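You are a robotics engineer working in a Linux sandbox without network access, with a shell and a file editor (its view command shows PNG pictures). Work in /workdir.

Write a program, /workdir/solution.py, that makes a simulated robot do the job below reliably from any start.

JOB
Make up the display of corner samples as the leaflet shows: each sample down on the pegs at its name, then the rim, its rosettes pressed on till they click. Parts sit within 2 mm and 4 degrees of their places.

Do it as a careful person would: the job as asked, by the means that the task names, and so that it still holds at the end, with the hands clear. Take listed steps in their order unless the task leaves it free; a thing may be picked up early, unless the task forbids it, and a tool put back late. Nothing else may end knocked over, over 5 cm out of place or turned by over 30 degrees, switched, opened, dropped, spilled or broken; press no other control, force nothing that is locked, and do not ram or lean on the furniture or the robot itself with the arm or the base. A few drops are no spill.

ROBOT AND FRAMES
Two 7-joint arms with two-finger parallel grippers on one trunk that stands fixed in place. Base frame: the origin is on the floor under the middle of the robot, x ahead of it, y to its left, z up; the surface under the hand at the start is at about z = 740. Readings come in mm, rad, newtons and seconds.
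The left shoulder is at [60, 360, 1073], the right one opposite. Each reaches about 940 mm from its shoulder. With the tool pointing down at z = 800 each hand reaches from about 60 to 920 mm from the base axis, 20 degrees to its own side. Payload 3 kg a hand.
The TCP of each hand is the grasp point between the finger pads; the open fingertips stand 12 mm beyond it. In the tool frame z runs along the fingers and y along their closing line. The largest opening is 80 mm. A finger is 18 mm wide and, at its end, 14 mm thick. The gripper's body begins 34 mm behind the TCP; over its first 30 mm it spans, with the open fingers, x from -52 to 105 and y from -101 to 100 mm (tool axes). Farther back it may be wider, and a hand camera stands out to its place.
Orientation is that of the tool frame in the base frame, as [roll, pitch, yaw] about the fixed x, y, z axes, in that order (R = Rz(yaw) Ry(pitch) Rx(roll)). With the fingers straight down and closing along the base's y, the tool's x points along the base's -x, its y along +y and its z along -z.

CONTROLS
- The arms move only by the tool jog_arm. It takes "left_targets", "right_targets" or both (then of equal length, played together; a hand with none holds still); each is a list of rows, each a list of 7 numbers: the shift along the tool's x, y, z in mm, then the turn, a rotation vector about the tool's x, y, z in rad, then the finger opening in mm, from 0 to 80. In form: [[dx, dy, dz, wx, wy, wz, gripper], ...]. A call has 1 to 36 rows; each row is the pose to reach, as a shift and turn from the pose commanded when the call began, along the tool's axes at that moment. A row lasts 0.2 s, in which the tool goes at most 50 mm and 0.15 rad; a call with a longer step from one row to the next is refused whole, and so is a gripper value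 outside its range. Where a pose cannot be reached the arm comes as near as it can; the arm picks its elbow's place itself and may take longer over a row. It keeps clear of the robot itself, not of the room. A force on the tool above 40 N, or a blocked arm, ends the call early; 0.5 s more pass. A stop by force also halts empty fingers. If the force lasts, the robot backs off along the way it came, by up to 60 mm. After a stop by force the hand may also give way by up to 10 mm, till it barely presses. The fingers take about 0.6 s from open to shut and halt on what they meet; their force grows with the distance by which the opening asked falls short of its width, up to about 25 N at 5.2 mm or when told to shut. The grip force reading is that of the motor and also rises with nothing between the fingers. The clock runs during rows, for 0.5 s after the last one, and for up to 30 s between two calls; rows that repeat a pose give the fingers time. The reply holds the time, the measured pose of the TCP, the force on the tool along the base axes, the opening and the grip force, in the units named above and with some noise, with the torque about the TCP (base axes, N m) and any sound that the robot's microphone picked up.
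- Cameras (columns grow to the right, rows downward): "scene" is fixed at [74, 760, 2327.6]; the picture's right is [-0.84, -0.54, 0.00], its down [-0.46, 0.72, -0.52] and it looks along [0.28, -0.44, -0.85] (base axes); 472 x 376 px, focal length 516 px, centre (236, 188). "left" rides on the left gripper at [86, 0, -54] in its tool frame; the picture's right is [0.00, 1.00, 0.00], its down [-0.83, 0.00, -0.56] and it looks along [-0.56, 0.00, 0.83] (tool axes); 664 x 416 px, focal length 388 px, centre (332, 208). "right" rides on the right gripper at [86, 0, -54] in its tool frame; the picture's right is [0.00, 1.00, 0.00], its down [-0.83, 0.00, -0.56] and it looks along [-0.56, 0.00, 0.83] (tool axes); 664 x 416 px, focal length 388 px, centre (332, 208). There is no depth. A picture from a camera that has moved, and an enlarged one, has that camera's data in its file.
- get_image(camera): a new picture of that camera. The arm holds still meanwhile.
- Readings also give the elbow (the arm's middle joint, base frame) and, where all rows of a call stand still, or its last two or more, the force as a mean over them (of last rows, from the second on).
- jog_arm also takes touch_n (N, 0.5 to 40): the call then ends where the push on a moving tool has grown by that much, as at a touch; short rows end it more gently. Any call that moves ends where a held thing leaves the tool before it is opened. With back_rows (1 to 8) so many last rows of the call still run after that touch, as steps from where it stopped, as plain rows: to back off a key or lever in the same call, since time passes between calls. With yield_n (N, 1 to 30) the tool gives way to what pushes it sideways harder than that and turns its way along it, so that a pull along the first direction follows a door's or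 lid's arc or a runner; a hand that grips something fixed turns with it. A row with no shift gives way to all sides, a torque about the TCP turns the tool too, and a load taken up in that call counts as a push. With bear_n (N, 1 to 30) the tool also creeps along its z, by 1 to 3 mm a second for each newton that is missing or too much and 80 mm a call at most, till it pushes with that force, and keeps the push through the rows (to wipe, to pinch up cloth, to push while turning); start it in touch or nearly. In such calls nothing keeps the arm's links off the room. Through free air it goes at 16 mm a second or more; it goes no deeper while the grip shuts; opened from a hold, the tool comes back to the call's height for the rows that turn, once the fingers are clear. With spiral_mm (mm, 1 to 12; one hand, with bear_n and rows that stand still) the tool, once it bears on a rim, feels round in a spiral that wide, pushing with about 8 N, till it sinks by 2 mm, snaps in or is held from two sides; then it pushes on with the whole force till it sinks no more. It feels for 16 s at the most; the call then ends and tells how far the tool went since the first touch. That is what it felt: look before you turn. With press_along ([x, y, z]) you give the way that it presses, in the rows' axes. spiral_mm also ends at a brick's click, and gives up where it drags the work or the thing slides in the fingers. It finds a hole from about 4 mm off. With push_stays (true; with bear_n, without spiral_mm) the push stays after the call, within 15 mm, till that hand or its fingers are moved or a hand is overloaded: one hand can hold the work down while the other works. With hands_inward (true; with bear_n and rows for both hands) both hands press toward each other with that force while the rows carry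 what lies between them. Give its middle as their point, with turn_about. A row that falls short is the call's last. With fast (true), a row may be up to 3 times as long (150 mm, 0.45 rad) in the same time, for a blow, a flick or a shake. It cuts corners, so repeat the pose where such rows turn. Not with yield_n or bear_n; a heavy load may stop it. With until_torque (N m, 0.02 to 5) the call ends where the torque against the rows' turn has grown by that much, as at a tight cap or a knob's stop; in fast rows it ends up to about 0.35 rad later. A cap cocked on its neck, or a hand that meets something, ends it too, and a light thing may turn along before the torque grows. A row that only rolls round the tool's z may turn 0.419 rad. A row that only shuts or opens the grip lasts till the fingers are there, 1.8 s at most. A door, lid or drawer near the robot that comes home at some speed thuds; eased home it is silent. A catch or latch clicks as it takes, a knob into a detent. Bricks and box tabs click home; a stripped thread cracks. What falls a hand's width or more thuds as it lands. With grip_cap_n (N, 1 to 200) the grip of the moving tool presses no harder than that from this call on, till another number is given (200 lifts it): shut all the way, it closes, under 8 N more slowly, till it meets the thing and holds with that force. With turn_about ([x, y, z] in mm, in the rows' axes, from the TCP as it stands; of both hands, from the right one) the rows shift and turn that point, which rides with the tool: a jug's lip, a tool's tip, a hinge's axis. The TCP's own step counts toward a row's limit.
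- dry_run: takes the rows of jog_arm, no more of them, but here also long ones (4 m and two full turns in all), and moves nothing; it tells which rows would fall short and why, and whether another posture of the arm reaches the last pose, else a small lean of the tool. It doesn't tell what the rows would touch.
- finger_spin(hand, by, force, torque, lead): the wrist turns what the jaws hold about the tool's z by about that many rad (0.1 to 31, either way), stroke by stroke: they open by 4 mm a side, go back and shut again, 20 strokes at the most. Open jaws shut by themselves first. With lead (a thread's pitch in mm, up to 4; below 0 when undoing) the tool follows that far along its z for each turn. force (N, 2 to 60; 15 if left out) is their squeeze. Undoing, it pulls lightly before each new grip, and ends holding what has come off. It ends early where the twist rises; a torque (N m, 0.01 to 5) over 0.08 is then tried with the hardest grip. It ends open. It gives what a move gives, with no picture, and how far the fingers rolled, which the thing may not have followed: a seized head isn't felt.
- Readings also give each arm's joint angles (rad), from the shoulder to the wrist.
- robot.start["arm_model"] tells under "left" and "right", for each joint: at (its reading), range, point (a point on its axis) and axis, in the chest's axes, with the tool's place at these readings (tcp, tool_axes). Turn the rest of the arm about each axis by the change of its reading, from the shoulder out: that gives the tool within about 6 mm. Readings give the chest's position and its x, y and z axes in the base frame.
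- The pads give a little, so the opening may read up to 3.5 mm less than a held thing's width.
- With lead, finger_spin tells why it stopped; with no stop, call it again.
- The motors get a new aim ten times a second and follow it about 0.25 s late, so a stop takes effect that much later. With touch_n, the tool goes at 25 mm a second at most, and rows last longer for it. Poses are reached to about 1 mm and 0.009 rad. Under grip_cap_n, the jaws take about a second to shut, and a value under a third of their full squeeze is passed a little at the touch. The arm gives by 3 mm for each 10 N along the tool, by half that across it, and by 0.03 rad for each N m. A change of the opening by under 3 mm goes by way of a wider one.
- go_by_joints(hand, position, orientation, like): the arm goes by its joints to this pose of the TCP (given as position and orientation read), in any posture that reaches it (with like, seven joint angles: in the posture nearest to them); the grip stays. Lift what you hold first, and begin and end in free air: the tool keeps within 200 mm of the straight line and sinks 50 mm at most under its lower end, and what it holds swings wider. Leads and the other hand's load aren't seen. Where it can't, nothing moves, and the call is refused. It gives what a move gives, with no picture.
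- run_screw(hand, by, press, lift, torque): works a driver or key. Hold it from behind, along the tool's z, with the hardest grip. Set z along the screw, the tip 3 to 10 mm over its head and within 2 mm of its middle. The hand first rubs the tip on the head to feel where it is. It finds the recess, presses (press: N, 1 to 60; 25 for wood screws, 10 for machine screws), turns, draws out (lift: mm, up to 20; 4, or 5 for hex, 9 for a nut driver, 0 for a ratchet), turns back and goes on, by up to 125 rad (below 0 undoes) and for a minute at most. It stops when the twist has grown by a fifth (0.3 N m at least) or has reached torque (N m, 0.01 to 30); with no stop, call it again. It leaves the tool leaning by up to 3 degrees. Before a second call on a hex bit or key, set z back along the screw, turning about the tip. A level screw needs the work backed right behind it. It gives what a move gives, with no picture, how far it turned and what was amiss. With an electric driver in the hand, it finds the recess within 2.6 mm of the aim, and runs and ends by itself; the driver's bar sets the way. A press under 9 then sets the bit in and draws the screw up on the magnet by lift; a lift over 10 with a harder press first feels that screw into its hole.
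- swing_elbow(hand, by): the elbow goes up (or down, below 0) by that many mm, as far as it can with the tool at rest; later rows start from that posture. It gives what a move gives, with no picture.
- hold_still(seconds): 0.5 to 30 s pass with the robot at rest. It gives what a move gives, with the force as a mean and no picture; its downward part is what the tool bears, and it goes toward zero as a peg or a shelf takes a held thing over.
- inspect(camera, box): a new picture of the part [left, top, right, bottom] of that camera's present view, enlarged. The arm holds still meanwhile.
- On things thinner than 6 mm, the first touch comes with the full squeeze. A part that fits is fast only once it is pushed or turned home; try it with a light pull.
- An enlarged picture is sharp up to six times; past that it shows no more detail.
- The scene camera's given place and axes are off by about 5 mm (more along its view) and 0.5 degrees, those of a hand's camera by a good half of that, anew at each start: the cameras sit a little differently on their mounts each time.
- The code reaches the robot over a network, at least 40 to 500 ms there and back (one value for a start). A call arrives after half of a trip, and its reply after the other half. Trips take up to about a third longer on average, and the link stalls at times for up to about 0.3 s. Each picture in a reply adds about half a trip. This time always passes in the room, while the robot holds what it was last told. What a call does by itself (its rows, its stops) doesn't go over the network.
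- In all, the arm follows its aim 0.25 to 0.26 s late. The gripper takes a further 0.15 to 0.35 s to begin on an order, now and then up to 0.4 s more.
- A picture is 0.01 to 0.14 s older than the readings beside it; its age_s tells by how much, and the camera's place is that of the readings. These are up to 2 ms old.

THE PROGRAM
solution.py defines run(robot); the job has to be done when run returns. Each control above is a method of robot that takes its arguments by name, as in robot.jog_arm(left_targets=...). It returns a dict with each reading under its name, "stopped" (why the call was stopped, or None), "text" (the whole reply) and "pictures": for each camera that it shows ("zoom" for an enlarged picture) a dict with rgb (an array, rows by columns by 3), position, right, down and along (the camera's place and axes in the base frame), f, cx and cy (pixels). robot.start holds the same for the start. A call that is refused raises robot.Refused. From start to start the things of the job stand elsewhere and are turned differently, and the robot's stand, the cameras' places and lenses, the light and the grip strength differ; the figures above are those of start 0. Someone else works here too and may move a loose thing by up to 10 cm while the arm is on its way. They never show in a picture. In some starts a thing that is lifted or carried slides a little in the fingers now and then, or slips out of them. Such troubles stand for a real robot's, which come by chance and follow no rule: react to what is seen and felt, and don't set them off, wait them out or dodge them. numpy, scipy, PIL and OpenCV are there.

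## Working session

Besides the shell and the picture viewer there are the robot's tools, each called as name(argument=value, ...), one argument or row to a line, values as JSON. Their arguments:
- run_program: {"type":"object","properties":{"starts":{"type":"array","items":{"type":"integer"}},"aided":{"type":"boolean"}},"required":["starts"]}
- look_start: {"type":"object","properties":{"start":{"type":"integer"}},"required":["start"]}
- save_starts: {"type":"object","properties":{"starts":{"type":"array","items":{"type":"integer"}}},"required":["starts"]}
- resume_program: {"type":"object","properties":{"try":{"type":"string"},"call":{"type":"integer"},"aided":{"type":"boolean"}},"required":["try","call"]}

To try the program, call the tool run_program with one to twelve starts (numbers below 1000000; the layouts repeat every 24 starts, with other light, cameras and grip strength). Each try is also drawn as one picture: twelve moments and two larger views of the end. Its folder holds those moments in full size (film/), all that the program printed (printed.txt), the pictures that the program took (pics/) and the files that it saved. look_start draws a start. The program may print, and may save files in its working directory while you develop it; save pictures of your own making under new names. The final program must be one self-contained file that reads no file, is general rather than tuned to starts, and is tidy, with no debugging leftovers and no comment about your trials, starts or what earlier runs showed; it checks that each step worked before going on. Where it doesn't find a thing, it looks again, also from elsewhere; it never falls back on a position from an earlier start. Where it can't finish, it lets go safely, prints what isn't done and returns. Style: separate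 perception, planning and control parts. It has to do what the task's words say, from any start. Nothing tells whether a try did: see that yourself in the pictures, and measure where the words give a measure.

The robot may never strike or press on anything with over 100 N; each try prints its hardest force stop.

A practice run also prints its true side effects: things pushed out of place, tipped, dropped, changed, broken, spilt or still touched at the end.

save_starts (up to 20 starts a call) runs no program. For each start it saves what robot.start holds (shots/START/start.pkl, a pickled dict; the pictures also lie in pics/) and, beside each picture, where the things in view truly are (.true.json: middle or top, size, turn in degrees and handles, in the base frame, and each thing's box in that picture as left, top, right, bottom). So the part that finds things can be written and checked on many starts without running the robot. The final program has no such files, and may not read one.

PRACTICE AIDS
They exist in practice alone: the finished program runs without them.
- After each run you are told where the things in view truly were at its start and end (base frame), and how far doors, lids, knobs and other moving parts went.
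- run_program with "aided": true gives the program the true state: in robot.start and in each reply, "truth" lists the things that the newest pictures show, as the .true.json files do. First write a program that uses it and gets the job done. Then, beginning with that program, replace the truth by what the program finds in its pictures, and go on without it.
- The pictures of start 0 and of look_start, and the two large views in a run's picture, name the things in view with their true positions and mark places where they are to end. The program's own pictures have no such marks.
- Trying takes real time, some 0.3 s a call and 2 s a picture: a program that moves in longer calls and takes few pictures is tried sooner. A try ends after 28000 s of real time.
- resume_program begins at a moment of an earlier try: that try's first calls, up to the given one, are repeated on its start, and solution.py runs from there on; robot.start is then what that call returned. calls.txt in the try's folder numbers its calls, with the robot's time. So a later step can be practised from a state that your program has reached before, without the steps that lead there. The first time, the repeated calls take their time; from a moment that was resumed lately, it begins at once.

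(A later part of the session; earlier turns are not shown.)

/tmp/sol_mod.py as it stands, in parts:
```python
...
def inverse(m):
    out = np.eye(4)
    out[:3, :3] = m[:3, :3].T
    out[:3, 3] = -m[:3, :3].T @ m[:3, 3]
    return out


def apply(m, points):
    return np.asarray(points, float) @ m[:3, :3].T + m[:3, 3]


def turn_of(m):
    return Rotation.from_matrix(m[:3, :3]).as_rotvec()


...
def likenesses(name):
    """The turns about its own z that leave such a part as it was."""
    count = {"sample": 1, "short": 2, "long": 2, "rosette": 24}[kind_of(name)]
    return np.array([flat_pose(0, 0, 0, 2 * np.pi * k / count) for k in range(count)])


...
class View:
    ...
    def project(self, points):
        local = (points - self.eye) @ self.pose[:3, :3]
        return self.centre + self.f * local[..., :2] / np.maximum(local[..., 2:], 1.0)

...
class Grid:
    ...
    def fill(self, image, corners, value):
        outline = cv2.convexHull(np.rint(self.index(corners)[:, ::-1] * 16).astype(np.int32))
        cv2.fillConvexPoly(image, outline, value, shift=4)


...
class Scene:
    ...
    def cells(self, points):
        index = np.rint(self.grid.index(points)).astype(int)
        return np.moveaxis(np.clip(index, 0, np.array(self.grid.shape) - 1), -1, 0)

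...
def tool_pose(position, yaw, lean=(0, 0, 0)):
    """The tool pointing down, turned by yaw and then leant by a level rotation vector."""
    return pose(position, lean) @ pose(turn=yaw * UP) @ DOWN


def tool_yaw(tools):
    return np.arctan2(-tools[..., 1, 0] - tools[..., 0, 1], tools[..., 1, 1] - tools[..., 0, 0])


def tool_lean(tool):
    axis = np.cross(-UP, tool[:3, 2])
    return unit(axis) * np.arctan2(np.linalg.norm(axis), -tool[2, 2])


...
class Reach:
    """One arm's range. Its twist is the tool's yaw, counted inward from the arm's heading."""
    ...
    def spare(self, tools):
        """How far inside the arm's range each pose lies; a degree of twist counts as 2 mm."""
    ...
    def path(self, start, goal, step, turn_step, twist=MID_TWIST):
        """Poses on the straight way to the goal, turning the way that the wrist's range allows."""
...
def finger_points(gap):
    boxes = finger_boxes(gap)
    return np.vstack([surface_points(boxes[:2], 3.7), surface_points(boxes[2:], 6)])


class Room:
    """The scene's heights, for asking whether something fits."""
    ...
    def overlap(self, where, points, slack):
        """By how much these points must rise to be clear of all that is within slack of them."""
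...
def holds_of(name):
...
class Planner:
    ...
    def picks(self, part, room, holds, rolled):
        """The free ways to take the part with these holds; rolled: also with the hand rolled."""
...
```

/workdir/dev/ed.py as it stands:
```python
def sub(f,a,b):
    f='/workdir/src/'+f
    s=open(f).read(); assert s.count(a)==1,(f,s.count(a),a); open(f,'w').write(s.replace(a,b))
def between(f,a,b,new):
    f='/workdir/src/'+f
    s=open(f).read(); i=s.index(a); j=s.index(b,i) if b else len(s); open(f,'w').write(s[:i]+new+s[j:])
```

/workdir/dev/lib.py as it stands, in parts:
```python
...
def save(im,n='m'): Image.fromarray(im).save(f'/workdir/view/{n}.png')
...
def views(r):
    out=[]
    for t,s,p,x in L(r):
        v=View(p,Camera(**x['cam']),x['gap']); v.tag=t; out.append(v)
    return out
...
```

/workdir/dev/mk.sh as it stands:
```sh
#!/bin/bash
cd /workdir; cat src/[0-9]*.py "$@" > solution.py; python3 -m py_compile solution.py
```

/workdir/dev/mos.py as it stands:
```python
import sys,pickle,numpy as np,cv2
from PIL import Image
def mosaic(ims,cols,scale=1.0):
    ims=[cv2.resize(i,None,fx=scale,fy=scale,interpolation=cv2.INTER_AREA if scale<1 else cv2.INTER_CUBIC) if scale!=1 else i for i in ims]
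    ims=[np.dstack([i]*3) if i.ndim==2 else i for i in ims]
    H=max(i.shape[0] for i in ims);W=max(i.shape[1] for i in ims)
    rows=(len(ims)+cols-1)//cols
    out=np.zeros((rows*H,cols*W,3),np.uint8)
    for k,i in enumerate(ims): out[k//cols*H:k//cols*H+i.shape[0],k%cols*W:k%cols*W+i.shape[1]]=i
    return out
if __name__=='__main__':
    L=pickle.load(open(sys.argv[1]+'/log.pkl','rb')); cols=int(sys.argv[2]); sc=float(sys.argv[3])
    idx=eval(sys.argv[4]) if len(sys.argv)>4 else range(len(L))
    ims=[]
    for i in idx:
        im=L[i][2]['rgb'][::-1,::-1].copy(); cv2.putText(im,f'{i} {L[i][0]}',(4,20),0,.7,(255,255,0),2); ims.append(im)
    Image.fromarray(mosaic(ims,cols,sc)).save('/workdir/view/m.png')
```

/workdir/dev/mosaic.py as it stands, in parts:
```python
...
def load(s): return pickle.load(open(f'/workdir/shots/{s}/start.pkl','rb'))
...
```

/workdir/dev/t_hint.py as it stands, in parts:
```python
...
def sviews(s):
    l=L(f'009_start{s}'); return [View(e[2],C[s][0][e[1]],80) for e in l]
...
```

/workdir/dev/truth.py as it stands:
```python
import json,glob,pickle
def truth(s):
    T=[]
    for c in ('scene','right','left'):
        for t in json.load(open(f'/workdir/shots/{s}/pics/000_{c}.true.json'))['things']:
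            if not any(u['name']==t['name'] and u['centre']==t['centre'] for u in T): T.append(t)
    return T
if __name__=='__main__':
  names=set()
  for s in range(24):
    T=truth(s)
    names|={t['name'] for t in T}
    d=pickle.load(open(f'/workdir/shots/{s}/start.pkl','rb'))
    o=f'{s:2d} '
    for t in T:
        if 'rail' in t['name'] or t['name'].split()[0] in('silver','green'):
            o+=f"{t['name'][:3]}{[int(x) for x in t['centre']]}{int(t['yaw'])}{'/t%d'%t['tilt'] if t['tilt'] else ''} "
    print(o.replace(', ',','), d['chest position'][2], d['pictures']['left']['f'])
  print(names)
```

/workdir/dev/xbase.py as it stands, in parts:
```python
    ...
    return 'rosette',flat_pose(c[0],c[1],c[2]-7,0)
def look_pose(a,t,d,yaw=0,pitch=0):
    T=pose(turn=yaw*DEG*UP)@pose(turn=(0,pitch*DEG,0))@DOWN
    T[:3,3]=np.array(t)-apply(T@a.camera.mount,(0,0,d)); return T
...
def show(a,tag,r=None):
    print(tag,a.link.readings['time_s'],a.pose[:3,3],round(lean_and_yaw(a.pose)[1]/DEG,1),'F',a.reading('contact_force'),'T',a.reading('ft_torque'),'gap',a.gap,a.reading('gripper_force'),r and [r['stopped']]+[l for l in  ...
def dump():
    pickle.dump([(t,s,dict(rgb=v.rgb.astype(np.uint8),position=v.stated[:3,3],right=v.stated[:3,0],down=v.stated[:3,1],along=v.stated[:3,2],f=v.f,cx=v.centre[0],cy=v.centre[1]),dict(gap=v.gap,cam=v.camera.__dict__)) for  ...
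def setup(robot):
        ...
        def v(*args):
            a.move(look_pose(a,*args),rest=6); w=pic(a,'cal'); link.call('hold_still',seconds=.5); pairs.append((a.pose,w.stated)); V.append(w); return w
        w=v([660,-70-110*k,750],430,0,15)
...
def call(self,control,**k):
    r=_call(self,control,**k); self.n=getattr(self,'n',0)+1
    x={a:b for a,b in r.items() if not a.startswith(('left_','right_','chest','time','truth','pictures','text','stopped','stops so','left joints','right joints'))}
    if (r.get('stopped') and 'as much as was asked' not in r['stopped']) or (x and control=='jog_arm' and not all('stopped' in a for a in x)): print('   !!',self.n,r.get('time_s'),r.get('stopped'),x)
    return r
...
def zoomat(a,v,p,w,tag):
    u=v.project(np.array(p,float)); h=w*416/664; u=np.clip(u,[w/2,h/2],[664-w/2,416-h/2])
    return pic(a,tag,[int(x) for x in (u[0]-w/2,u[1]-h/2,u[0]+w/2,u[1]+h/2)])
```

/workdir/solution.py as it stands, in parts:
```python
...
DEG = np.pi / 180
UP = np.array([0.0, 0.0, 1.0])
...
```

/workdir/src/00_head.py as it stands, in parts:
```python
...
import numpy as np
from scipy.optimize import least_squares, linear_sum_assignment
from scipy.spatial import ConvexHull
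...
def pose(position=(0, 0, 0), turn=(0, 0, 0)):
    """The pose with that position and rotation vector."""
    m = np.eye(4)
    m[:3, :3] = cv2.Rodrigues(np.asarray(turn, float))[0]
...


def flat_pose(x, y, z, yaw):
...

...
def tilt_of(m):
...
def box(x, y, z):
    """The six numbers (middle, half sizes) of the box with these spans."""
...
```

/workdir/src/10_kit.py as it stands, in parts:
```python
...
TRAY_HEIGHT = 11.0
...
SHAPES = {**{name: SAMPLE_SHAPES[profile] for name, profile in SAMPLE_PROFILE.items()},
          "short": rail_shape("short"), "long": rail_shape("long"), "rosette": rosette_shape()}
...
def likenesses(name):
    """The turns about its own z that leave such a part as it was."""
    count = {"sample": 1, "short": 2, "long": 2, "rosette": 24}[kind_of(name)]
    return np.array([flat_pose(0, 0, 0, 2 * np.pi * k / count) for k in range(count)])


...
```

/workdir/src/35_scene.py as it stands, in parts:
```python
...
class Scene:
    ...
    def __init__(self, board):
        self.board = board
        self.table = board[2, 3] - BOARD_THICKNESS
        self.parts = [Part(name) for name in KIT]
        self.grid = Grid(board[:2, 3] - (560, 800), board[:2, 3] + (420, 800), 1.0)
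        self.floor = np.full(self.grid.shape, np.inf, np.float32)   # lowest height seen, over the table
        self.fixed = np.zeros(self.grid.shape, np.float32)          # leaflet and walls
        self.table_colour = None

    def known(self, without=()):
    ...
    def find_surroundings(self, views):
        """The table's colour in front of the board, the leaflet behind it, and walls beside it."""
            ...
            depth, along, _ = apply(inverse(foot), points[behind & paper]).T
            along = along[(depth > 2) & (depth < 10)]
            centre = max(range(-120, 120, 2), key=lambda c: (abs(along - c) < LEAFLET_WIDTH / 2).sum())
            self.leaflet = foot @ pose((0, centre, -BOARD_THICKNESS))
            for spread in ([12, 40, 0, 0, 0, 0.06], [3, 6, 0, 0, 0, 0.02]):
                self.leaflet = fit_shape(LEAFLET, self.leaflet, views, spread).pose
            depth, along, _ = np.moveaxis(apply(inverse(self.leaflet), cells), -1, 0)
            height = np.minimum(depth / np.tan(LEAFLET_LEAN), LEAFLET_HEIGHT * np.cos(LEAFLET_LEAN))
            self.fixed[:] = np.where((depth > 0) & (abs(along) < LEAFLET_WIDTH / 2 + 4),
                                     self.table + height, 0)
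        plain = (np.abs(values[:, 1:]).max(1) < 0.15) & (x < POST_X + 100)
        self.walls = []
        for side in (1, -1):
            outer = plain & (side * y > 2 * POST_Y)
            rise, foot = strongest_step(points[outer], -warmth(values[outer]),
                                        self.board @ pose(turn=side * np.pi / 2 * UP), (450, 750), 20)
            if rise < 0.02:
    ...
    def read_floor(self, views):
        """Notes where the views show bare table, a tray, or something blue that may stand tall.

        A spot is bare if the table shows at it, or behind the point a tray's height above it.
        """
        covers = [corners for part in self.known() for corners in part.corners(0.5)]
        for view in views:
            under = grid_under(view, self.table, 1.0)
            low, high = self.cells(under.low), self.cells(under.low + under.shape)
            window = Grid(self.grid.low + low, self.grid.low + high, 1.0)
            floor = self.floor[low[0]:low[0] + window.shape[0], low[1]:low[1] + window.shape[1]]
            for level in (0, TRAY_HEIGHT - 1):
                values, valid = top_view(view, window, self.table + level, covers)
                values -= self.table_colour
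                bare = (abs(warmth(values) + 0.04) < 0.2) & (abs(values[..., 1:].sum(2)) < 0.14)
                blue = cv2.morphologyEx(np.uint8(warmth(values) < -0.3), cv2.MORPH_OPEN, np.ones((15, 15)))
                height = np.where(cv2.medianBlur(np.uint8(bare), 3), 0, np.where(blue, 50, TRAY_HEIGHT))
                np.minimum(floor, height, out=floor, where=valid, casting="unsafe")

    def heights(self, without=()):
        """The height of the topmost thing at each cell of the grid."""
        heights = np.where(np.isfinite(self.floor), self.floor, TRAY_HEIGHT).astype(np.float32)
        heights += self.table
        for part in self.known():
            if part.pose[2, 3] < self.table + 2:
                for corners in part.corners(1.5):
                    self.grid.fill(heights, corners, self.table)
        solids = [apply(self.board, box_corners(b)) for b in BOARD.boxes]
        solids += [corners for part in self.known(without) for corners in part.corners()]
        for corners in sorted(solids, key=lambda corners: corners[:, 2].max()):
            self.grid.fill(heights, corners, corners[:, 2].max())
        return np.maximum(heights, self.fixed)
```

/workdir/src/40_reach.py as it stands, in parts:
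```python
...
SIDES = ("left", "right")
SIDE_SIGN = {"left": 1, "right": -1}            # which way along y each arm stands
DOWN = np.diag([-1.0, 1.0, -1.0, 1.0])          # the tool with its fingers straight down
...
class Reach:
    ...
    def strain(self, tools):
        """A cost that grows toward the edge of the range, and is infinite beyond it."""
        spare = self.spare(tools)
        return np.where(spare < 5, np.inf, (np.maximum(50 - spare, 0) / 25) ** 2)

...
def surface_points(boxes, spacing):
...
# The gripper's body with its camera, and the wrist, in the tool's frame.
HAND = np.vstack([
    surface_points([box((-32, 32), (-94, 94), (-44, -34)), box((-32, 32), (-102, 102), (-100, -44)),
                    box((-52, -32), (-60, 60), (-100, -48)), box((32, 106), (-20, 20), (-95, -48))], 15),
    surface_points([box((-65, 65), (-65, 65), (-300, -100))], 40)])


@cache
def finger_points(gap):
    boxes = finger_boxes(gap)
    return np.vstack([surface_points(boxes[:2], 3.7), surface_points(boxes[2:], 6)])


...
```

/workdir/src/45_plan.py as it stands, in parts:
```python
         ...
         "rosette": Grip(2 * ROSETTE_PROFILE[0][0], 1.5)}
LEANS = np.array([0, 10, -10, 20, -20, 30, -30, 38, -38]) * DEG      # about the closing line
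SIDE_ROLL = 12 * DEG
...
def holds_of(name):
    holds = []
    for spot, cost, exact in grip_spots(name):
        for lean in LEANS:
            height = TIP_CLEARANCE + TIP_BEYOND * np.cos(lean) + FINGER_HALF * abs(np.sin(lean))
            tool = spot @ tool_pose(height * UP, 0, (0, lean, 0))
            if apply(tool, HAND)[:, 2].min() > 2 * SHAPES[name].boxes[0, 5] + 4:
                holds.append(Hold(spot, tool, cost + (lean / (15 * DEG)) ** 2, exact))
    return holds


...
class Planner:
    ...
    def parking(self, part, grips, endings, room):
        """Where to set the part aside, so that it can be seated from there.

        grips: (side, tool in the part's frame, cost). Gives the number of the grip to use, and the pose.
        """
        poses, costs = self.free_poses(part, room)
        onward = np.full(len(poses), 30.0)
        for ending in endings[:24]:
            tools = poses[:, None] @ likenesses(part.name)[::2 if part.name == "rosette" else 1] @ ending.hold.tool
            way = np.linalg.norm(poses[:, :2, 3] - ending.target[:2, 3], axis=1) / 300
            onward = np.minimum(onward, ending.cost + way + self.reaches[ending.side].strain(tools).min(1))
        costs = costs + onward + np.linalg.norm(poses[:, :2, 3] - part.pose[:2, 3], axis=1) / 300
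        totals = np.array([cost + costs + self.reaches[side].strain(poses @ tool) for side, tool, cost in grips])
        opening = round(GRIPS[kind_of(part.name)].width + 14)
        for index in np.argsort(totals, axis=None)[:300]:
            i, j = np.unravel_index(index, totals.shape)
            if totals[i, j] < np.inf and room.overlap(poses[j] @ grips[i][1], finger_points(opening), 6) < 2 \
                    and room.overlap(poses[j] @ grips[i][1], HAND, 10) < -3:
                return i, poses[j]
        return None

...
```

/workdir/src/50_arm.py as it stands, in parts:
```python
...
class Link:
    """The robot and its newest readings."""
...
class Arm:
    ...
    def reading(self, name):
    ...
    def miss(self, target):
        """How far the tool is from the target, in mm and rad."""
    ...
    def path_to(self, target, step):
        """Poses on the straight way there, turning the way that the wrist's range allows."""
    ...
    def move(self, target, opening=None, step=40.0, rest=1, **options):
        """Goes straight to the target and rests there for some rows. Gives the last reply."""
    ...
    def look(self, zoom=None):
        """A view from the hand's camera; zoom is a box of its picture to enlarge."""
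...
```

View /workdir/view/m.png

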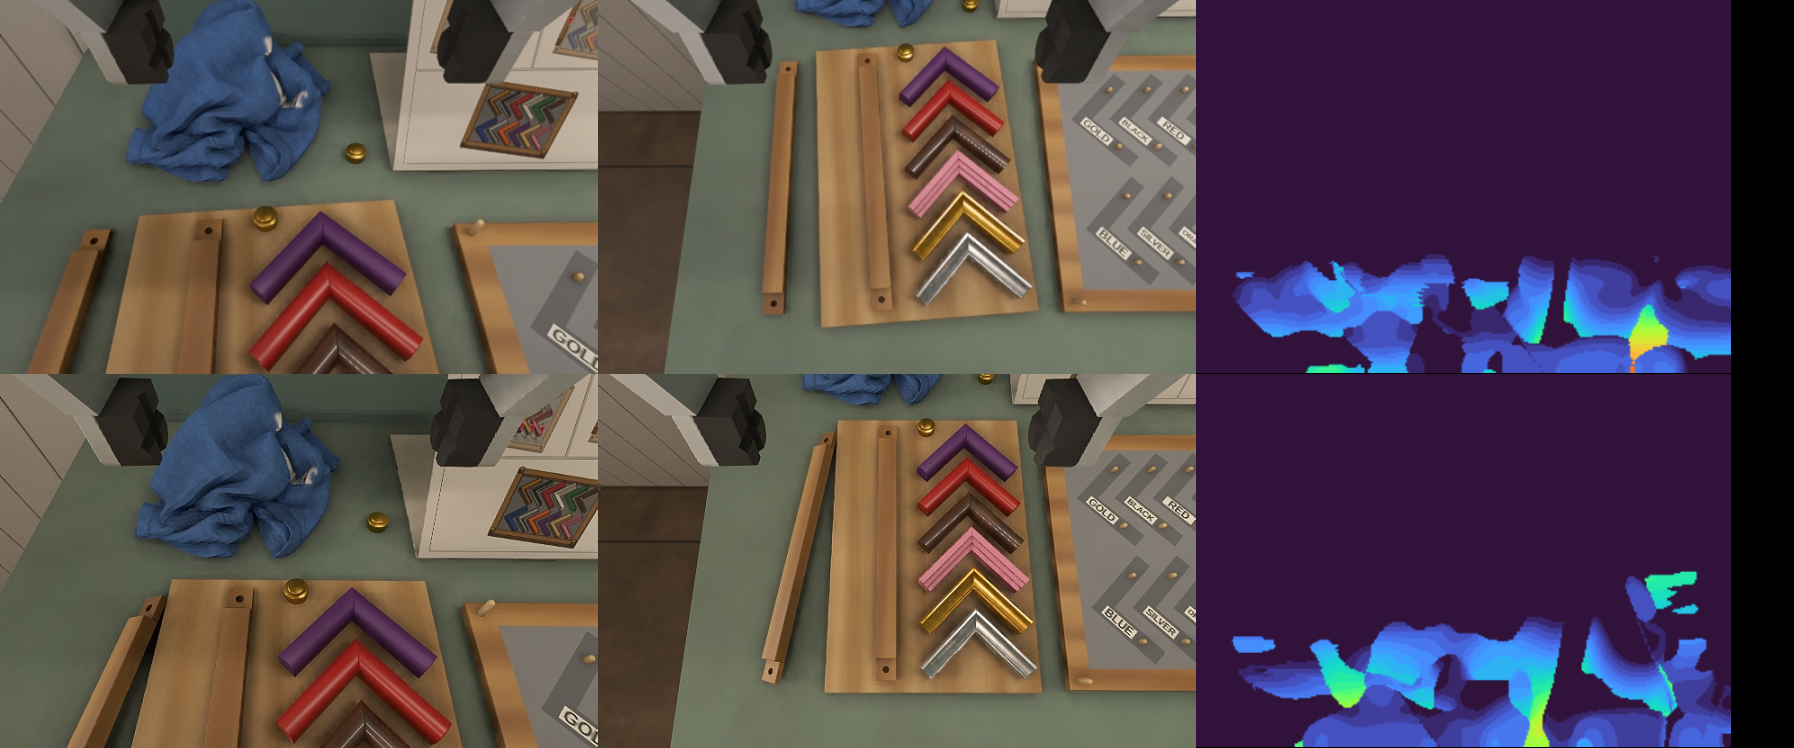

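```bash
cd /workdir/dev; python3 - <<'E'
from ed import *
sub('00_head.py','from scipy.optimize','from scipy.ndimage import distance_transform_edt\nfrom scipy.optimize')
sub('35_scene.py','for corners in part.corners(0.5)]','for corners in part.corners(2.0)]')
sub('35_scene.py','np.where(blue, 50, TRAY_HEIGHT)','np.where(blue, self.TALL, TRAY_HEIGHT)')
between('35_scene.py','    def heights','        solids = [apply','''        apart, nearest = distance_transform_edt(np.isinf(self.floor), return_indices=True)
        floor = np.where(apart < 25, self.floor[tuple(nearest)], TRAY_HEIGHT)
        heap = cv2.morphologyEx(np.uint8(floor == self.TALL), cv2.MORPH_CLOSE, np.ones((15, 15)))
        heap_height = np.minimum(12 + 0.8 * cv2.distanceTransform(heap, cv2.DIST_L2, 5), 80)
        self.ground = np.float32(self.table + np.where(heap, heap_height, floor))

    def heights(self, without=()):
        """The height of the topmost thing at each cell of the grid."""
        heights = self.ground.copy()
        for part in self.known():
            if part.pose[2, 3] < self.table + 2:
                for corners in part.corners(0.5):
                    self.grid.fill(heights, corners, self.table)
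''')
sub('35_scene.py','''casting="unsafe")

''','''casting="unsafe")
''')
sub('35_scene.py','''        self.fixed = np.zeros''','''        self.ground = np.full(self.grid.shape, self.table + TRAY_HEIGHT, np.float32)
        self.fixed = np.zeros''')
sub('35_scene.py','LEAFLET_WIDTH / 2 + 4','LEAFLET_WIDTH / 2 + 1')
E
cat > /tmp/d2.py <<'E'
import sys; sys.path.insert(0,'/workdir/dev')
from t_scene import *
for s in (0,2,4,5,6,7,16,18,19,20,21,22):
    V=sviews(s); W=[V[i] for i in (0,4,5,6,7,11,12,13)]; sc=pickle.load(open(f'/tmp/sc{s}.pkl','rb')); sc.floor[:]=np.inf
    for p in sc.known():
        if p.name=='rosette' and tilt_of(p.pose)>.01: p.pose=flat_pose(*p.pose[:2,3],sc.table,0)
    sc.find_surroundings(W); sc.read_floor(W); pickle.dump(sc,open(f'/tmp/sc{s}.pkl','wb'))
E
cat > pl.sh <<'E'
export OMP_NUM_THREADS=1; cd /workdir/dev; (python3 t_plan.py 0 2 4 5 6 7 > /tmp/a.txt 2>&1 & sleep 2; python3 t_plan.py 16 18 19 20 21 22 > /tmp/b.txt 2>&1; wait); cat /tmp/a.txt /tmp/b.txt | sed -E 's/(gold|silv|gree|oran|blue|blac|pink|waln|red|pine|whit|plum)[LR][P0], //g; s/(shor|rose)[LR][P0-3] c[0-2]( o-?[0-9]+| l10)?(, |$)//g'
E
export OMP_NUM_THREADS=1; python3 /tmp/d2.py; bash pl.sh
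```

```text
0 5 1 longR1 c2 o21 z0t0s223, longR0 c0 o-25 z8t4s30, roseL0 c2 l20, rosette:NONE
2 4 1 shorL1 c6 o65, longR1 c2 o66 z0t0s78, longR0 c1 l10 o-70 z8t8s33, rosette:NONE, roseR3 c6 l38
4 4 1 whitRP c9 l30, shorLP c0 l5 o0, longR1 c0 o21 z0t0s174, longR0 c1 l10 o-70 z8t0s27 v1, 
5 6 1 redR0 c3 l10, white:NONE, shorLP c0 l4 o0, longR1 c0 o21 z0t0s271, longRP c0 l12 o0, longR0 c1 o-66 z8t4s57, roseR1 c6 l30, 
6 5 1 shorLP c3 o-90, long:NONE, longR1 c0 o21 z0t0s224, roseR1 c6 l30, rosette:NONE
7 6 1 redR0 c3 l10, longR1 c0 o21 z0t0s264, longRP c1 l7 o21 v1, longR0 c0 o-25 z0t0s45, roseL0 c2 l20, roseR1 c5 l20, rosette:NONE
16 6 1 longR1 c0 o21 z0t0s271, longRP c10 l23 o-66 v1, longR0 c0 o-25 z8t4s46, rosette:NONE, roseR1 c3 l20, rosette:NONE
18 5 1 redR0 c6 l20, shorL0 c5 o0, longR1 c0 o21 z0t0s271, longR0 c0 o-25 z8t4s46 v1, roseR1 c4 l20, rosette:NONE
19 5 1 longR1 c0 o21 z0t0s123, longRP c1 l4 o-45, longL0 c1 l10 o-21 z8t4s29, roseL2 c3 l10
20 5 1 shorLP c6 l12 o0, longR1 c2 o21 z0t0s173, longR0 c1 l10 o-70 z8t4s39 v1, rosette:NONE, rosette:NONE, roseR1 c2 l20, 
21 5 1 shorLP c0 l13 o0, longR1 c0 o21 z0t0s176, longRP c1 l4 o-45 v1, longR0 c3 l10 o-116 z8t8s16, roseL0 c5 l20, roseR1 c11 l38, roseR3 c2 l20
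22 4 1 longR1 c3 o-116 z0t0s260, longR0 c3 o-116 z0t0s14, roseR1 c4 l20, roseL2 c9 l20
```

```bash
cd /workdir/dev; cat > /tmp/d.py <<'E'
import sys; sys.path.insert(0,'/workdir/dev')
from t_scene import *
R={s:Reach(s,np.array([60,360*SIDE_SIGN[s],1073.])) for s in SIDES}; ims=[]
for s,k in ((0,19),(6,14),(5,3),(2,18),(6,19),(7,19),(16,17),(16,19),(18,19),(20,16),(20,17)):
    sc=pickle.load(open(f'/tmp/sc{s}.pkl','rb')); pl=Planner(sc,R); p=sc.parts[k]
    for q in sc.parts[:k]:
        if k>11: q.pose=None
    room=Room(sc,[p]); P=list(pl.picks(p,room,holds_of(p.name),False))
    print(s,p.name,p.middle,round(tilt_of(p.pose)/DEG),len(P),len(list(pl.picks(p,room,holds_of(p.name),True))),end=' | ')
    c=[]
    for h in holds_of(p.name):
        for st in p.pose@likenesses(p.name):
            t=st@h.tool; sp=max(r.spare(t) for r in R.values())
            f=room.overlap(t,finger_points(27),1); hd=room.overlap(t,HAND,2)
            c.append((max(5-sp,f+1.2-1.5,hd+1),sp,f,hd,np.linalg.norm(tool_lean(t))/DEG,tool_yaw(t)/DEG))
    for x in sorted(c)[:3]: print(np.array(x[1:]).round(1),end=' ')
    print()
    i,j=sc.cells(p.middle); h=np.clip((sc.heights()[i-120:i+120,j-120:j+120]-sc.table)*5,0,255).astype(np.uint8)
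    ims.append(cv2.resize(cv2.applyColorMap(h,cv2.COLORMAP_TURBO)[::-1,::-1,::-1],None,fx=1.5,fy=1.5,interpolation=0))
save(mosaic(ims,4))
E
OMP_NUM_THREADS=1 python3 /tmp/d.py
```

```text
0 rosette [ 920.66 -330.16  745.78] 0 0 0 | [ -16.5   -2.7  -12.1   38.  -120. ] [-20.1  -2.7  13.   20.   45. ] [ -25.3   -2.7   12.1   30.  -150. ] 
6 long [ 724.61 -563.95  746.52] 0 0 0 | [  0.6   8.3   0.6  38.  176.5] [  2.2   8.3  -5.6  30.  176.5] [  0.3   8.3   0.6  38.  176.5] 
5 white [ 905.82 -411.42  748.14] 0 0 0 | [-7.9 -2.7 -0.4 20.  54. ] [-15.5  -2.7  -0.4  20.   54. ] [ -17.3   -2.7   -7.    30.  -126. ] 
2 rosette [886.09 273.02 745.9 ] 0 0 0 | [  1.3  -2.7  -9.4  20.  -60. ] [ -5.4  -2.7   9.7  38.  105. ] [ -7.5  -0.7   7.8  30.  105. ] 
6 rosette [ 874.67 -348.82  745.52] 0 0 0 | [ 39.9   8.3 -12.1  38.  180. ] [   4.4    8.3  -12.1   38.  -165. ] [   5.5    8.3  -19.6   30.  -165. ] 
7 rosette [ 918.08 -412.38  745.98] 0 0 0 | [  -5.3   -2.7    2.8   38.  -165. ] [  -3.9   -2.7   16.1   30.  -165. ] [-12.6  -2.7   6.3  20.   30. ] 
16 rosette [897.6  128.36 745.57] 0 0 0 | [-19.8   3.    7.9  20.  -45. ] [-14.3  25.5  25.2  20.  -30. ] [  4.   14.4  27.6  38.  150. ] 
16 rosette [ 905.03 -363.93  745.57] 0 0 0 | [-5.9 -2.7 20.8 20.  45. ] [-18.5  -2.7   5.2  20.   60. ] [ 3.3 33.2 27.7 20.  30. ] 
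18 rosette [ 916.2  -363.21  745.44] 0 0 0 | [-29.4  -2.7  23.4  20.   60. ] [-16.8  -2.7  40.7  20.   45. ] [ -38.1   -2.7   43.1   38.  -135. ] 
20 rosette [903.35 227.79 745.44] 0 0 0 | [ -8.3  13.8  18.7  20.  -45. ] [-18.9   3.4  20.4  20.  -60. ] [-22.6  -2.7  25.   38.  105. ] 
20 rosette [ 883.97 -282.12  745.44] 0 0 0 | [ 50.8   5.8  -7.2  38.  180. ] [  3.7   8.3 -14.4  20.   60. ] [ 22.9   8.3 -14.4  20.   30. ] 
```

View /workdir/view/m.png

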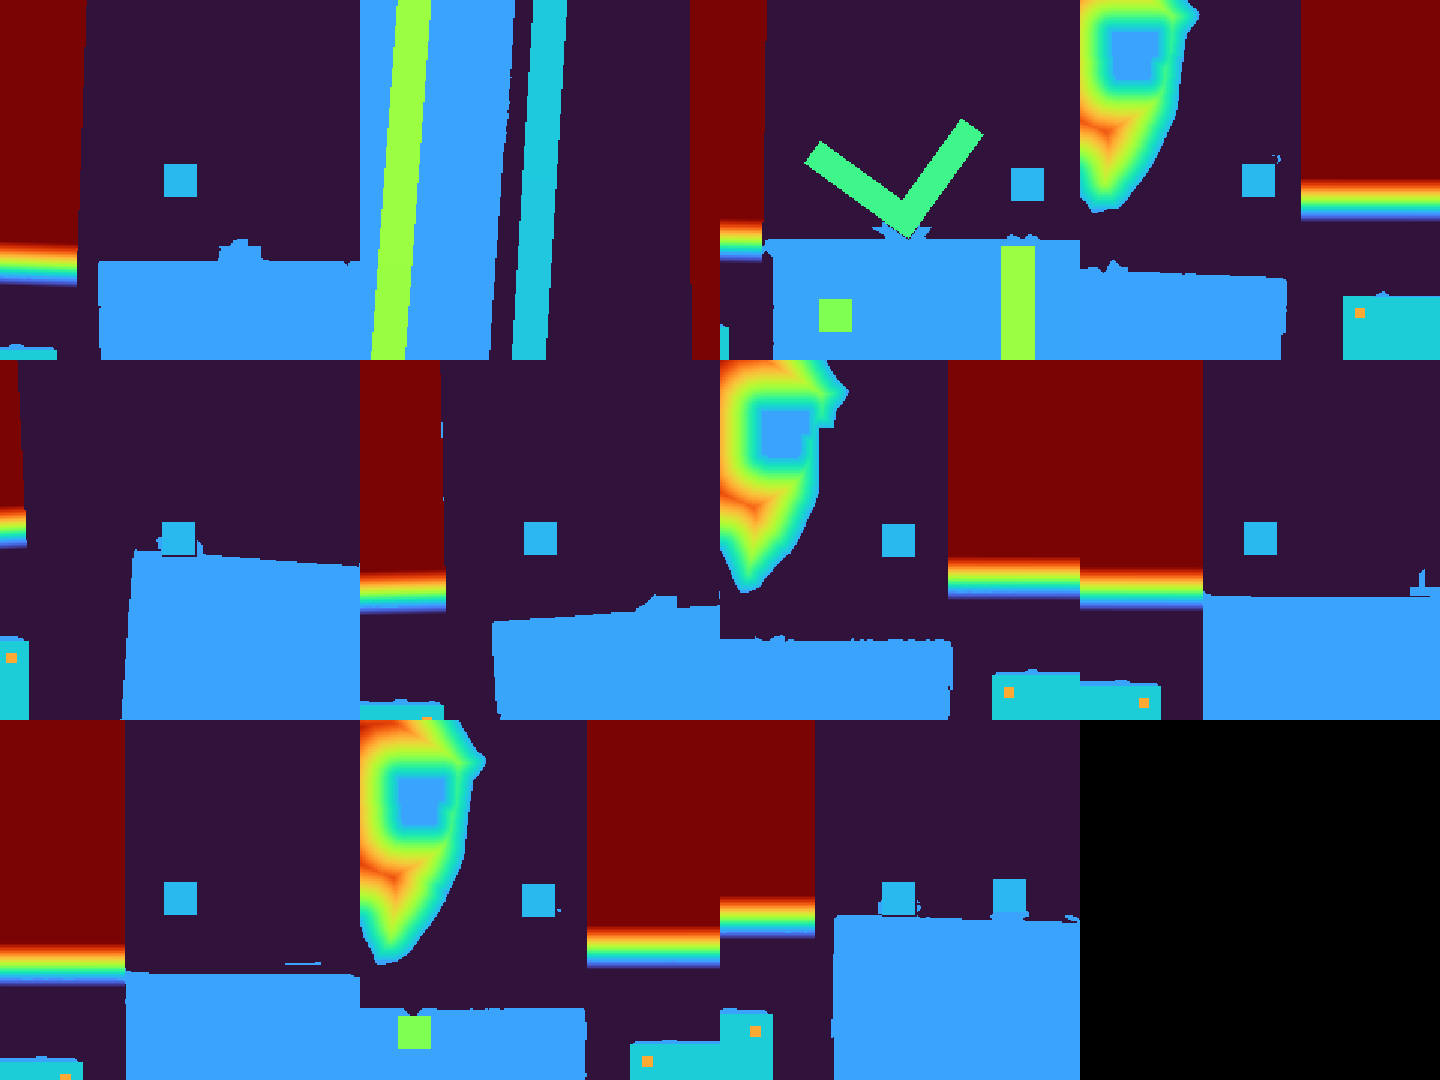

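```bash
cd /workdir; python3 - <<'E'
import sys; sys.path.insert(0,'dev')
from ed import *
between('50_arm.py','    def path_to','    def move','''    def path_to(self, target, step):
        return self.reach.path(self.pose, target, step, self.MAX_TURN, -self.reading("joint angles")[6])

''')
E
sed -i 's/round(lean_and_yaw(a.pose)\[1\]\/DEG,1)/round(tool_yaw(a.pose)\/DEG,1)/; s/^def look_pose(a,t,d,yaw=0,pitch=0)/def lp(a,t,d,yaw=0,pitch=0)/; s/a.move(look_pose(a,\*args)/a.move(lp(a,*args)/' dev/xbase.py
cat > dev/x7.py <<'E'
def run(robot):
  try:
    link=Link(robot); A={s:Arm(link,s) for s in SIDES}; l,r=A['left'],A['right']
    l.move(tool_pose((400,400,1080),0))
    # left camera looks level toward -y
    T=pose(turn=-90*DEG*UP)@pose(turn=(0,-56*DEG,0))@DOWN
    T[:3,3]=np.array([520,170,1000])-apply(T@l.camera.mount,(0,0,0))
    r.move(tool_pose((520,-200,950),0),opening=27)
    l.move(T,rest=5); print(l.miss(T)); tools=[]
    for yaw in (0,30,60,90,135,180):
        r.move(tool_pose((520,-200,950),yaw*DEG),rest=6); link.call('hold_still',seconds=.5)
        v=l.look(); zoomat(l,v,apply(r.pose,(0,0,-50)),332,'h'); tools.append(r.pose)
    pickle.dump(tools,open('tools.pkl','wb'))
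    l.move(tool_pose((400,400,1080),0)); r.move(tool_pose((600,-360,950),180*DEG),rest=4)
    for lean in (20,38,50,60):
      o=[]
      for x in range(895,975,4):
        G=tool_pose((x,-360,757),180*DEG,(0,-lean*DEG,0)); st=inverse(r.pose)@G
        d=robot.dry_run(right_targets=[[*map(float,np.r_[st[:3,3],turn_of(st)]),27]])
        if 'right hand would fall short' in d: print(lean,x,r.reach.spare(G),d['right hand would fall short']); break
  finally: dump()
E
dev/mk.sh dev/xbase.py dev/x7.py
```

```text
(no output)
```

run_program(
  starts=[0],
)

```text
start 0: the program ran to its end; ended at 54 s after 83 calls; force stops 0; side effects: none; picture: runs/017_start0/film.png
truly, at the start (base frame, mm): gold corner sample middle [566.0, 212.0, 761.0], turned 137.0 degrees; black corner sample middle [679.0, -346.0, 760.0], turned 135.0 degrees; red corner sample middle [702.0, 216.0, 761.0], turned 137.0 degrees; white corner sample middle [770.0, -346.0, 761.0], turned 135.0 degrees; green corner sample middle [543.0, -346.0, 760.0], turned 135.0 degrees; brown corner sample middle [656.0, 215.0, 761.0], turned 137.0 degrees; blue corner sample middle [634.0, -346.0, 761.0], turned 135.0 degrees; silver corner sample middle [520.0, 210.0, 761.0], turned 137.0 degrees; orange corner sample middle [588.0, -346.0, 760.0], turned 135.0 degrees; purple corner sample middle [747.0, 218.0, 761.0], turned 137.0 degrees; beige corner sample middle [725.0, -346.0, 760.0], turned 135.0 degrees; pink corner sample middle [611.0, 213.0, 761.0], turned 137.0 degrees; short rim rail middle [654.0, 310.0, 758.0], turned 2.0 degrees; long rim rail middle [680.0, -441.0, 758.0], turned 0.0 degrees; short rim rail middle [653.0, 358.0, 758.0], turned 2.0 degrees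; long rim rail middle [680.0, -489.0, 758.0], turned 0.0 degrees
truly, at the end (base frame, mm): black corner sample middle [679.0, -346.0, 760.0], turned 135.0 degrees; red corner sample middle [702.0, 216.0, 761.0], turned 137.0 degrees; white corner sample middle [770.0, -346.0, 761.0], turned 135.0 degrees; green corner sample middle [543.0, -346.0, 760.0], turned 135.0 degrees; brown corner sample middle [656.0, 215.0, 761.0], turned 137.0 degrees; blue corner sample middle [634.0, -346.0, 761.0], turned 135.0 degrees; orange corner sample middle [588.0, -346.0, 760.0], turned 135.0 degrees; purple corner sample middle [747.0, 218.0, 761.0], turned 137.0 degrees; beige corner sample middle [725.0, -346.0, 760.0], turned 135.0 degrees; pink corner sample middle [611.0, 213.0, 761.0], turned 137.0 degrees; short rim rail middle [654.0, 310.0, 758.0], turned 2.0 degrees; long rim rail middle [680.0, -441.0, 758.0], turned 0.0 degrees; short rim rail middle [653.0, 358.0, 758.0], turned 2.0 degrees; long rim rail middle [680.0, -489.0, 758.0], turned 0.0 degrees; brass rosette middle [806.0, 267.0, 758.0], turned 92.0 degrees; brass rosette middle [863.0, 192.0, 747.0], turned 5.0 degrees
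(np.float64(0.3345411214845857), np.float64(0.006237655473940311))
20 919 -2.545095273604943 row 1 (row 1: the arm is stretched; short by 3.0 mm and 0.0 rad; no clear posture reaches the last pose from here)
38 951 -5.364015043030463 row 1 (row 1: the arm is stretched; short by 6.0 mm and 0.017 rad; no clear posture reaches the last pose from here)
50 955 -5.418424670332115 row 1 (row 1: the arm is stretched; short by 6.0 mm and 0.017 rad; no clear posture reaches the last pose from here)
60 947 -68.0993798055157 row 1 (row 1: joint 2 at its end (1 is at the shoulder); short by 5.0 mm and 0.017 rad; no clear posture reaches the last pose from here)
```

```bash
cd /workdir/dev; cat > /tmp/d.py <<'E'
import sys; sys.path.insert(0,'/workdir/dev')
from lib import *
V=views('017_start0'); T=pickle.load(open('/workdir/runs/017_start0/tools.pkl','rb')); ims=[]
for v,t in zip(V,T):
    im=v.rgb.astype(np.uint8).copy()
    for a in range(-120,121,20):
        for p,q in (((a,0,-160),(a,0,20)),((-120,0,a-40),(120,0,a-40))):
            f=pose(t[:3,3])@DOWN
            u=v.project(apply(f,[p,q])); cv2.line(im,tuple(u[0].astype(int)),tuple(u[1].astype(int)),(255,255,0) if a==0 and p[0]==q[0] else (255,0,0) if a==40 and p[0]!=q[0] else (0,200,255),1)
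    ims.append(cv2.addWeighted(im,.35,v.rgb.astype(np.uint8),.65,0)[::-1,::-1])
save(mosaic(ims,3,.95))
E
python3 /tmp/d.py
```

```text
(no output)
```

View /workdir/view/m.png

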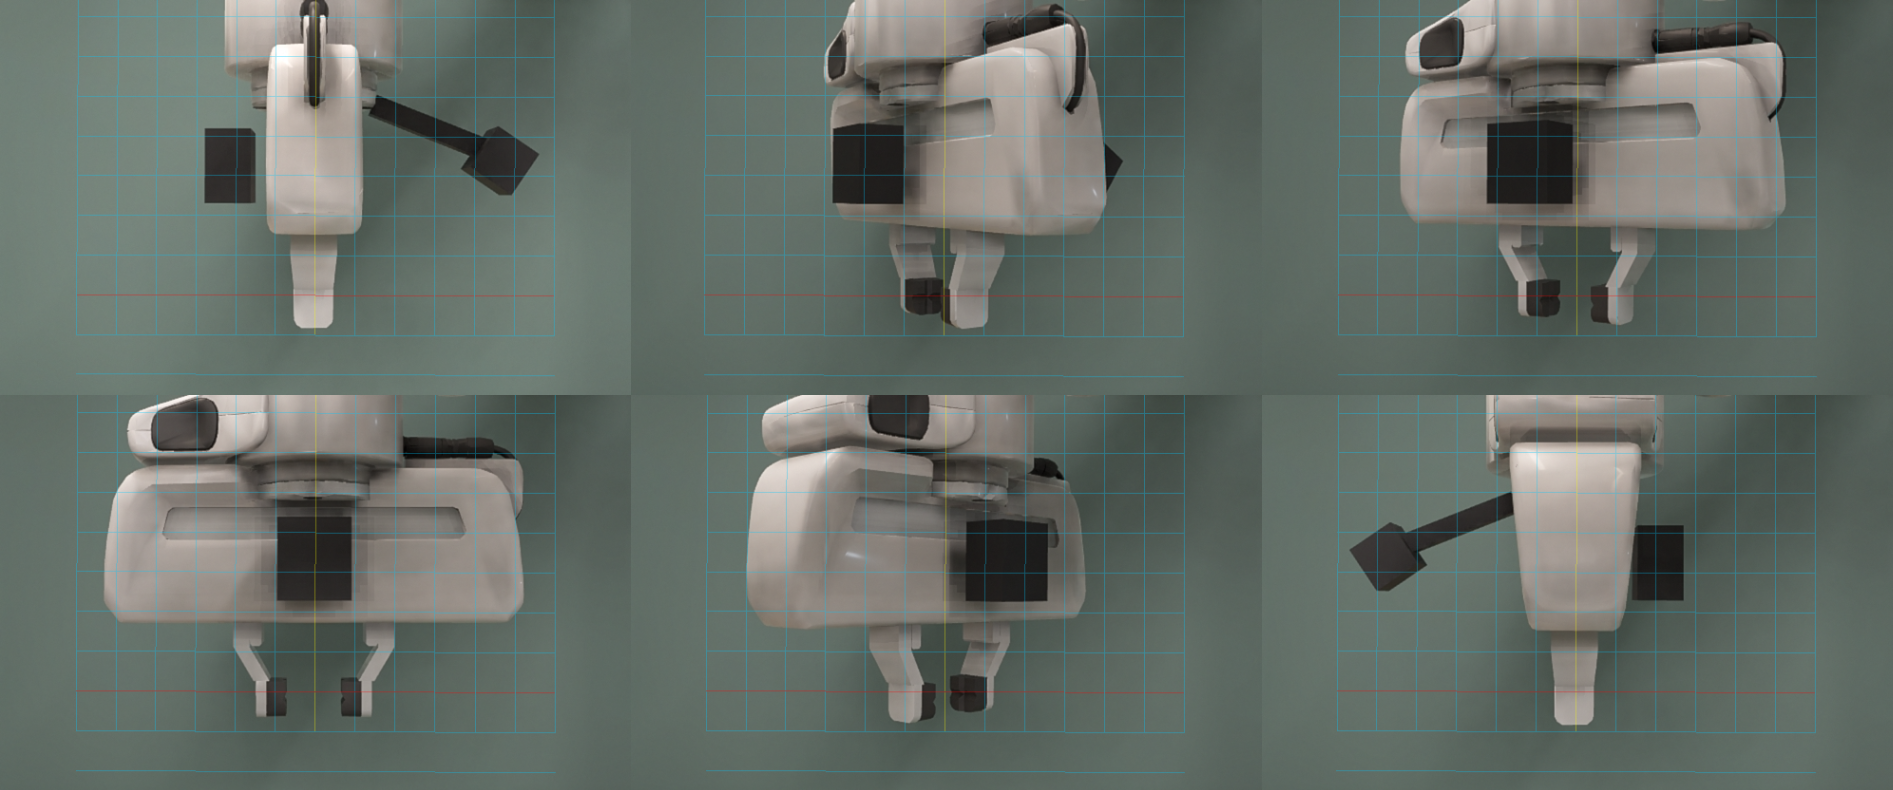

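```bash
cd /workdir/dev; python3 - <<'E'
from ed import *
between('40_reach.py','HAND = np.vstack','@cache\ndef finger_points','''HAND = np.vstack([
    surface_points([box((-19, 19), (-94, 94), (-44, -34)), box((-22, 22), (-102, 102), (-70, -44)),
                    box((-53, -22), (-18, 18), (-84, -47)), box((76, 108), (-14, 14), (-85, -49))], 10),
    surface_points([box((-27, 27), (-102, 102), (-135, -70)), box((27, 76), (-8, 8), (-100, -65))], 20),
    surface_points([box((-50, 50), (-50, 50), (-300, -105))], 34)])


''')
sub('40_reach.py','np.where(spare < 5, np.inf','np.where(spare < 3, np.inf')
sub('45_plan.py','[0, 10, -10, 20, -20, 30, -30, 38, -38]','[0, 10, -10, 20, -20, 26, -26, 32, 38, 43]')
sub('45_plan.py','''            if apply(tool, HAND)[:, 2].min() > 2 * SHAPES[name].boxes[0, 5] + 4:
''','''            inside = np.abs(apply(tool, HAND)[:, None] - SHAPES[name].boxes[:, :3]) < SHAPES[name].boxes[:, 3:] + 4
            if not inside.all(2).any():
''')
sub('10_kit.py','"rosette": 24}','"rosette": 36}')
sub('45_plan.py','[::2 if part.name == "rosette" else 1]','[::3 if part.name == "rosette" else 1]')
sub('35_scene.py','''        heap = cv2.morphologyEx(np.uint8(floor == self.TALL), cv2.MORPH_CLOSE, np.ones((15, 15)))
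''','''        heap = binary_fill_holes(cv2.morphologyEx(np.uint8(floor == self.TALL), cv2.MORPH_CLOSE, np.ones((15, 15))))
        heap = np.uint8(heap)
''')
sub('00_head.py','import distance_transform_edt','import binary_fill_holes, distance_transform_edt')
E
export OMP_NUM_THREADS=1; python3 /tmp/d2.py; bash pl.sh
```

```text
0 6 1 longR1 c2 o21 z0t0s223, longR0 c1 l10 o-25 z8t4s41, roseL0 c2 l20, rosette:NONE
2 6 1 shorL1 c6 o65, longR1 c1 o66 z0t0s78, longR0 c1 l10 o-70 z8t8s33, roseLP c11 l26, roseR3 c5 l32
4 6 1 whitRP c9 l26, shorLP c0 l5 o0, longR1 c0 o21 z0t0s174, longR0 c1 l10 o-70 z8t0s27 v1, 
5 8 1 redR0 c3 l10, white:NONE, shorLP c0 l4 o0, longR1 c0 o21 z0t0s271, longRP c0 l17 o0, longR0 c1 o-66 z8t4s57, roseR1 c5 l26, 
6 6 1 shorLP c3 o-90, longRP c19 l23 o150, longL1 c0 o-21 z0t0s133, longR0 c1 l10 o-25 z8t0s29, roseR1 c5 l26, rosette:NONE
7 6 1 redR0 c3 l10, longR1 c0 o21 z0t0s264, longRP c1 l7 o21, longR0 c0 o-25 z0t0s45, roseL0 c2 l20, roseR1 c4 l26, roseR3 c8 l26
16 7 1 longR1 c0 o21 z0t0s271, longRP c10 l23 o-70 v1, longR0 c0 o-25 z8t4s46, rosette:NONE, roseR1 c3 l20, roseRP c11 l26, 
18 6 1 redR0 c6 l20, shorL0 c5 o0, longR1 c0 o21 z0t0s271, longR0 c0 o-25 z8t4s46 v1, roseR1 c4 l20, rosette:NONE
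19 6 1 longR1 c0 o21 z0t0s123, longRP c1 l4 o-45, longL0 c1 l10 o-21 z8t4s29, roseL2 c2 l20
20 6 1 whitR0 c3 l20, shorLP c6 l12 o0, longR1 c2 o21 z0t0s173, longR0 c1 l10 o-70 z8t4s39 v1, rosette:NONE, rosette:NONE, roseR1 c2 l20, 
21 7 1 shorLP c0 l13 o0, longR1 c0 o21 z0t0s176, longRP c1 l4 o-45 v1, longR0 c1 l10 o-70 z8t8s4, roseL0 c5 l26, roseR1 c8 l32, roseR3 c2 l20
22 5 1 longR1 c3 o-116 z0t0s260, longR0 c3 o-116 z0t0s14, roseR1 c4 l20, roseL2 c9 l20
```

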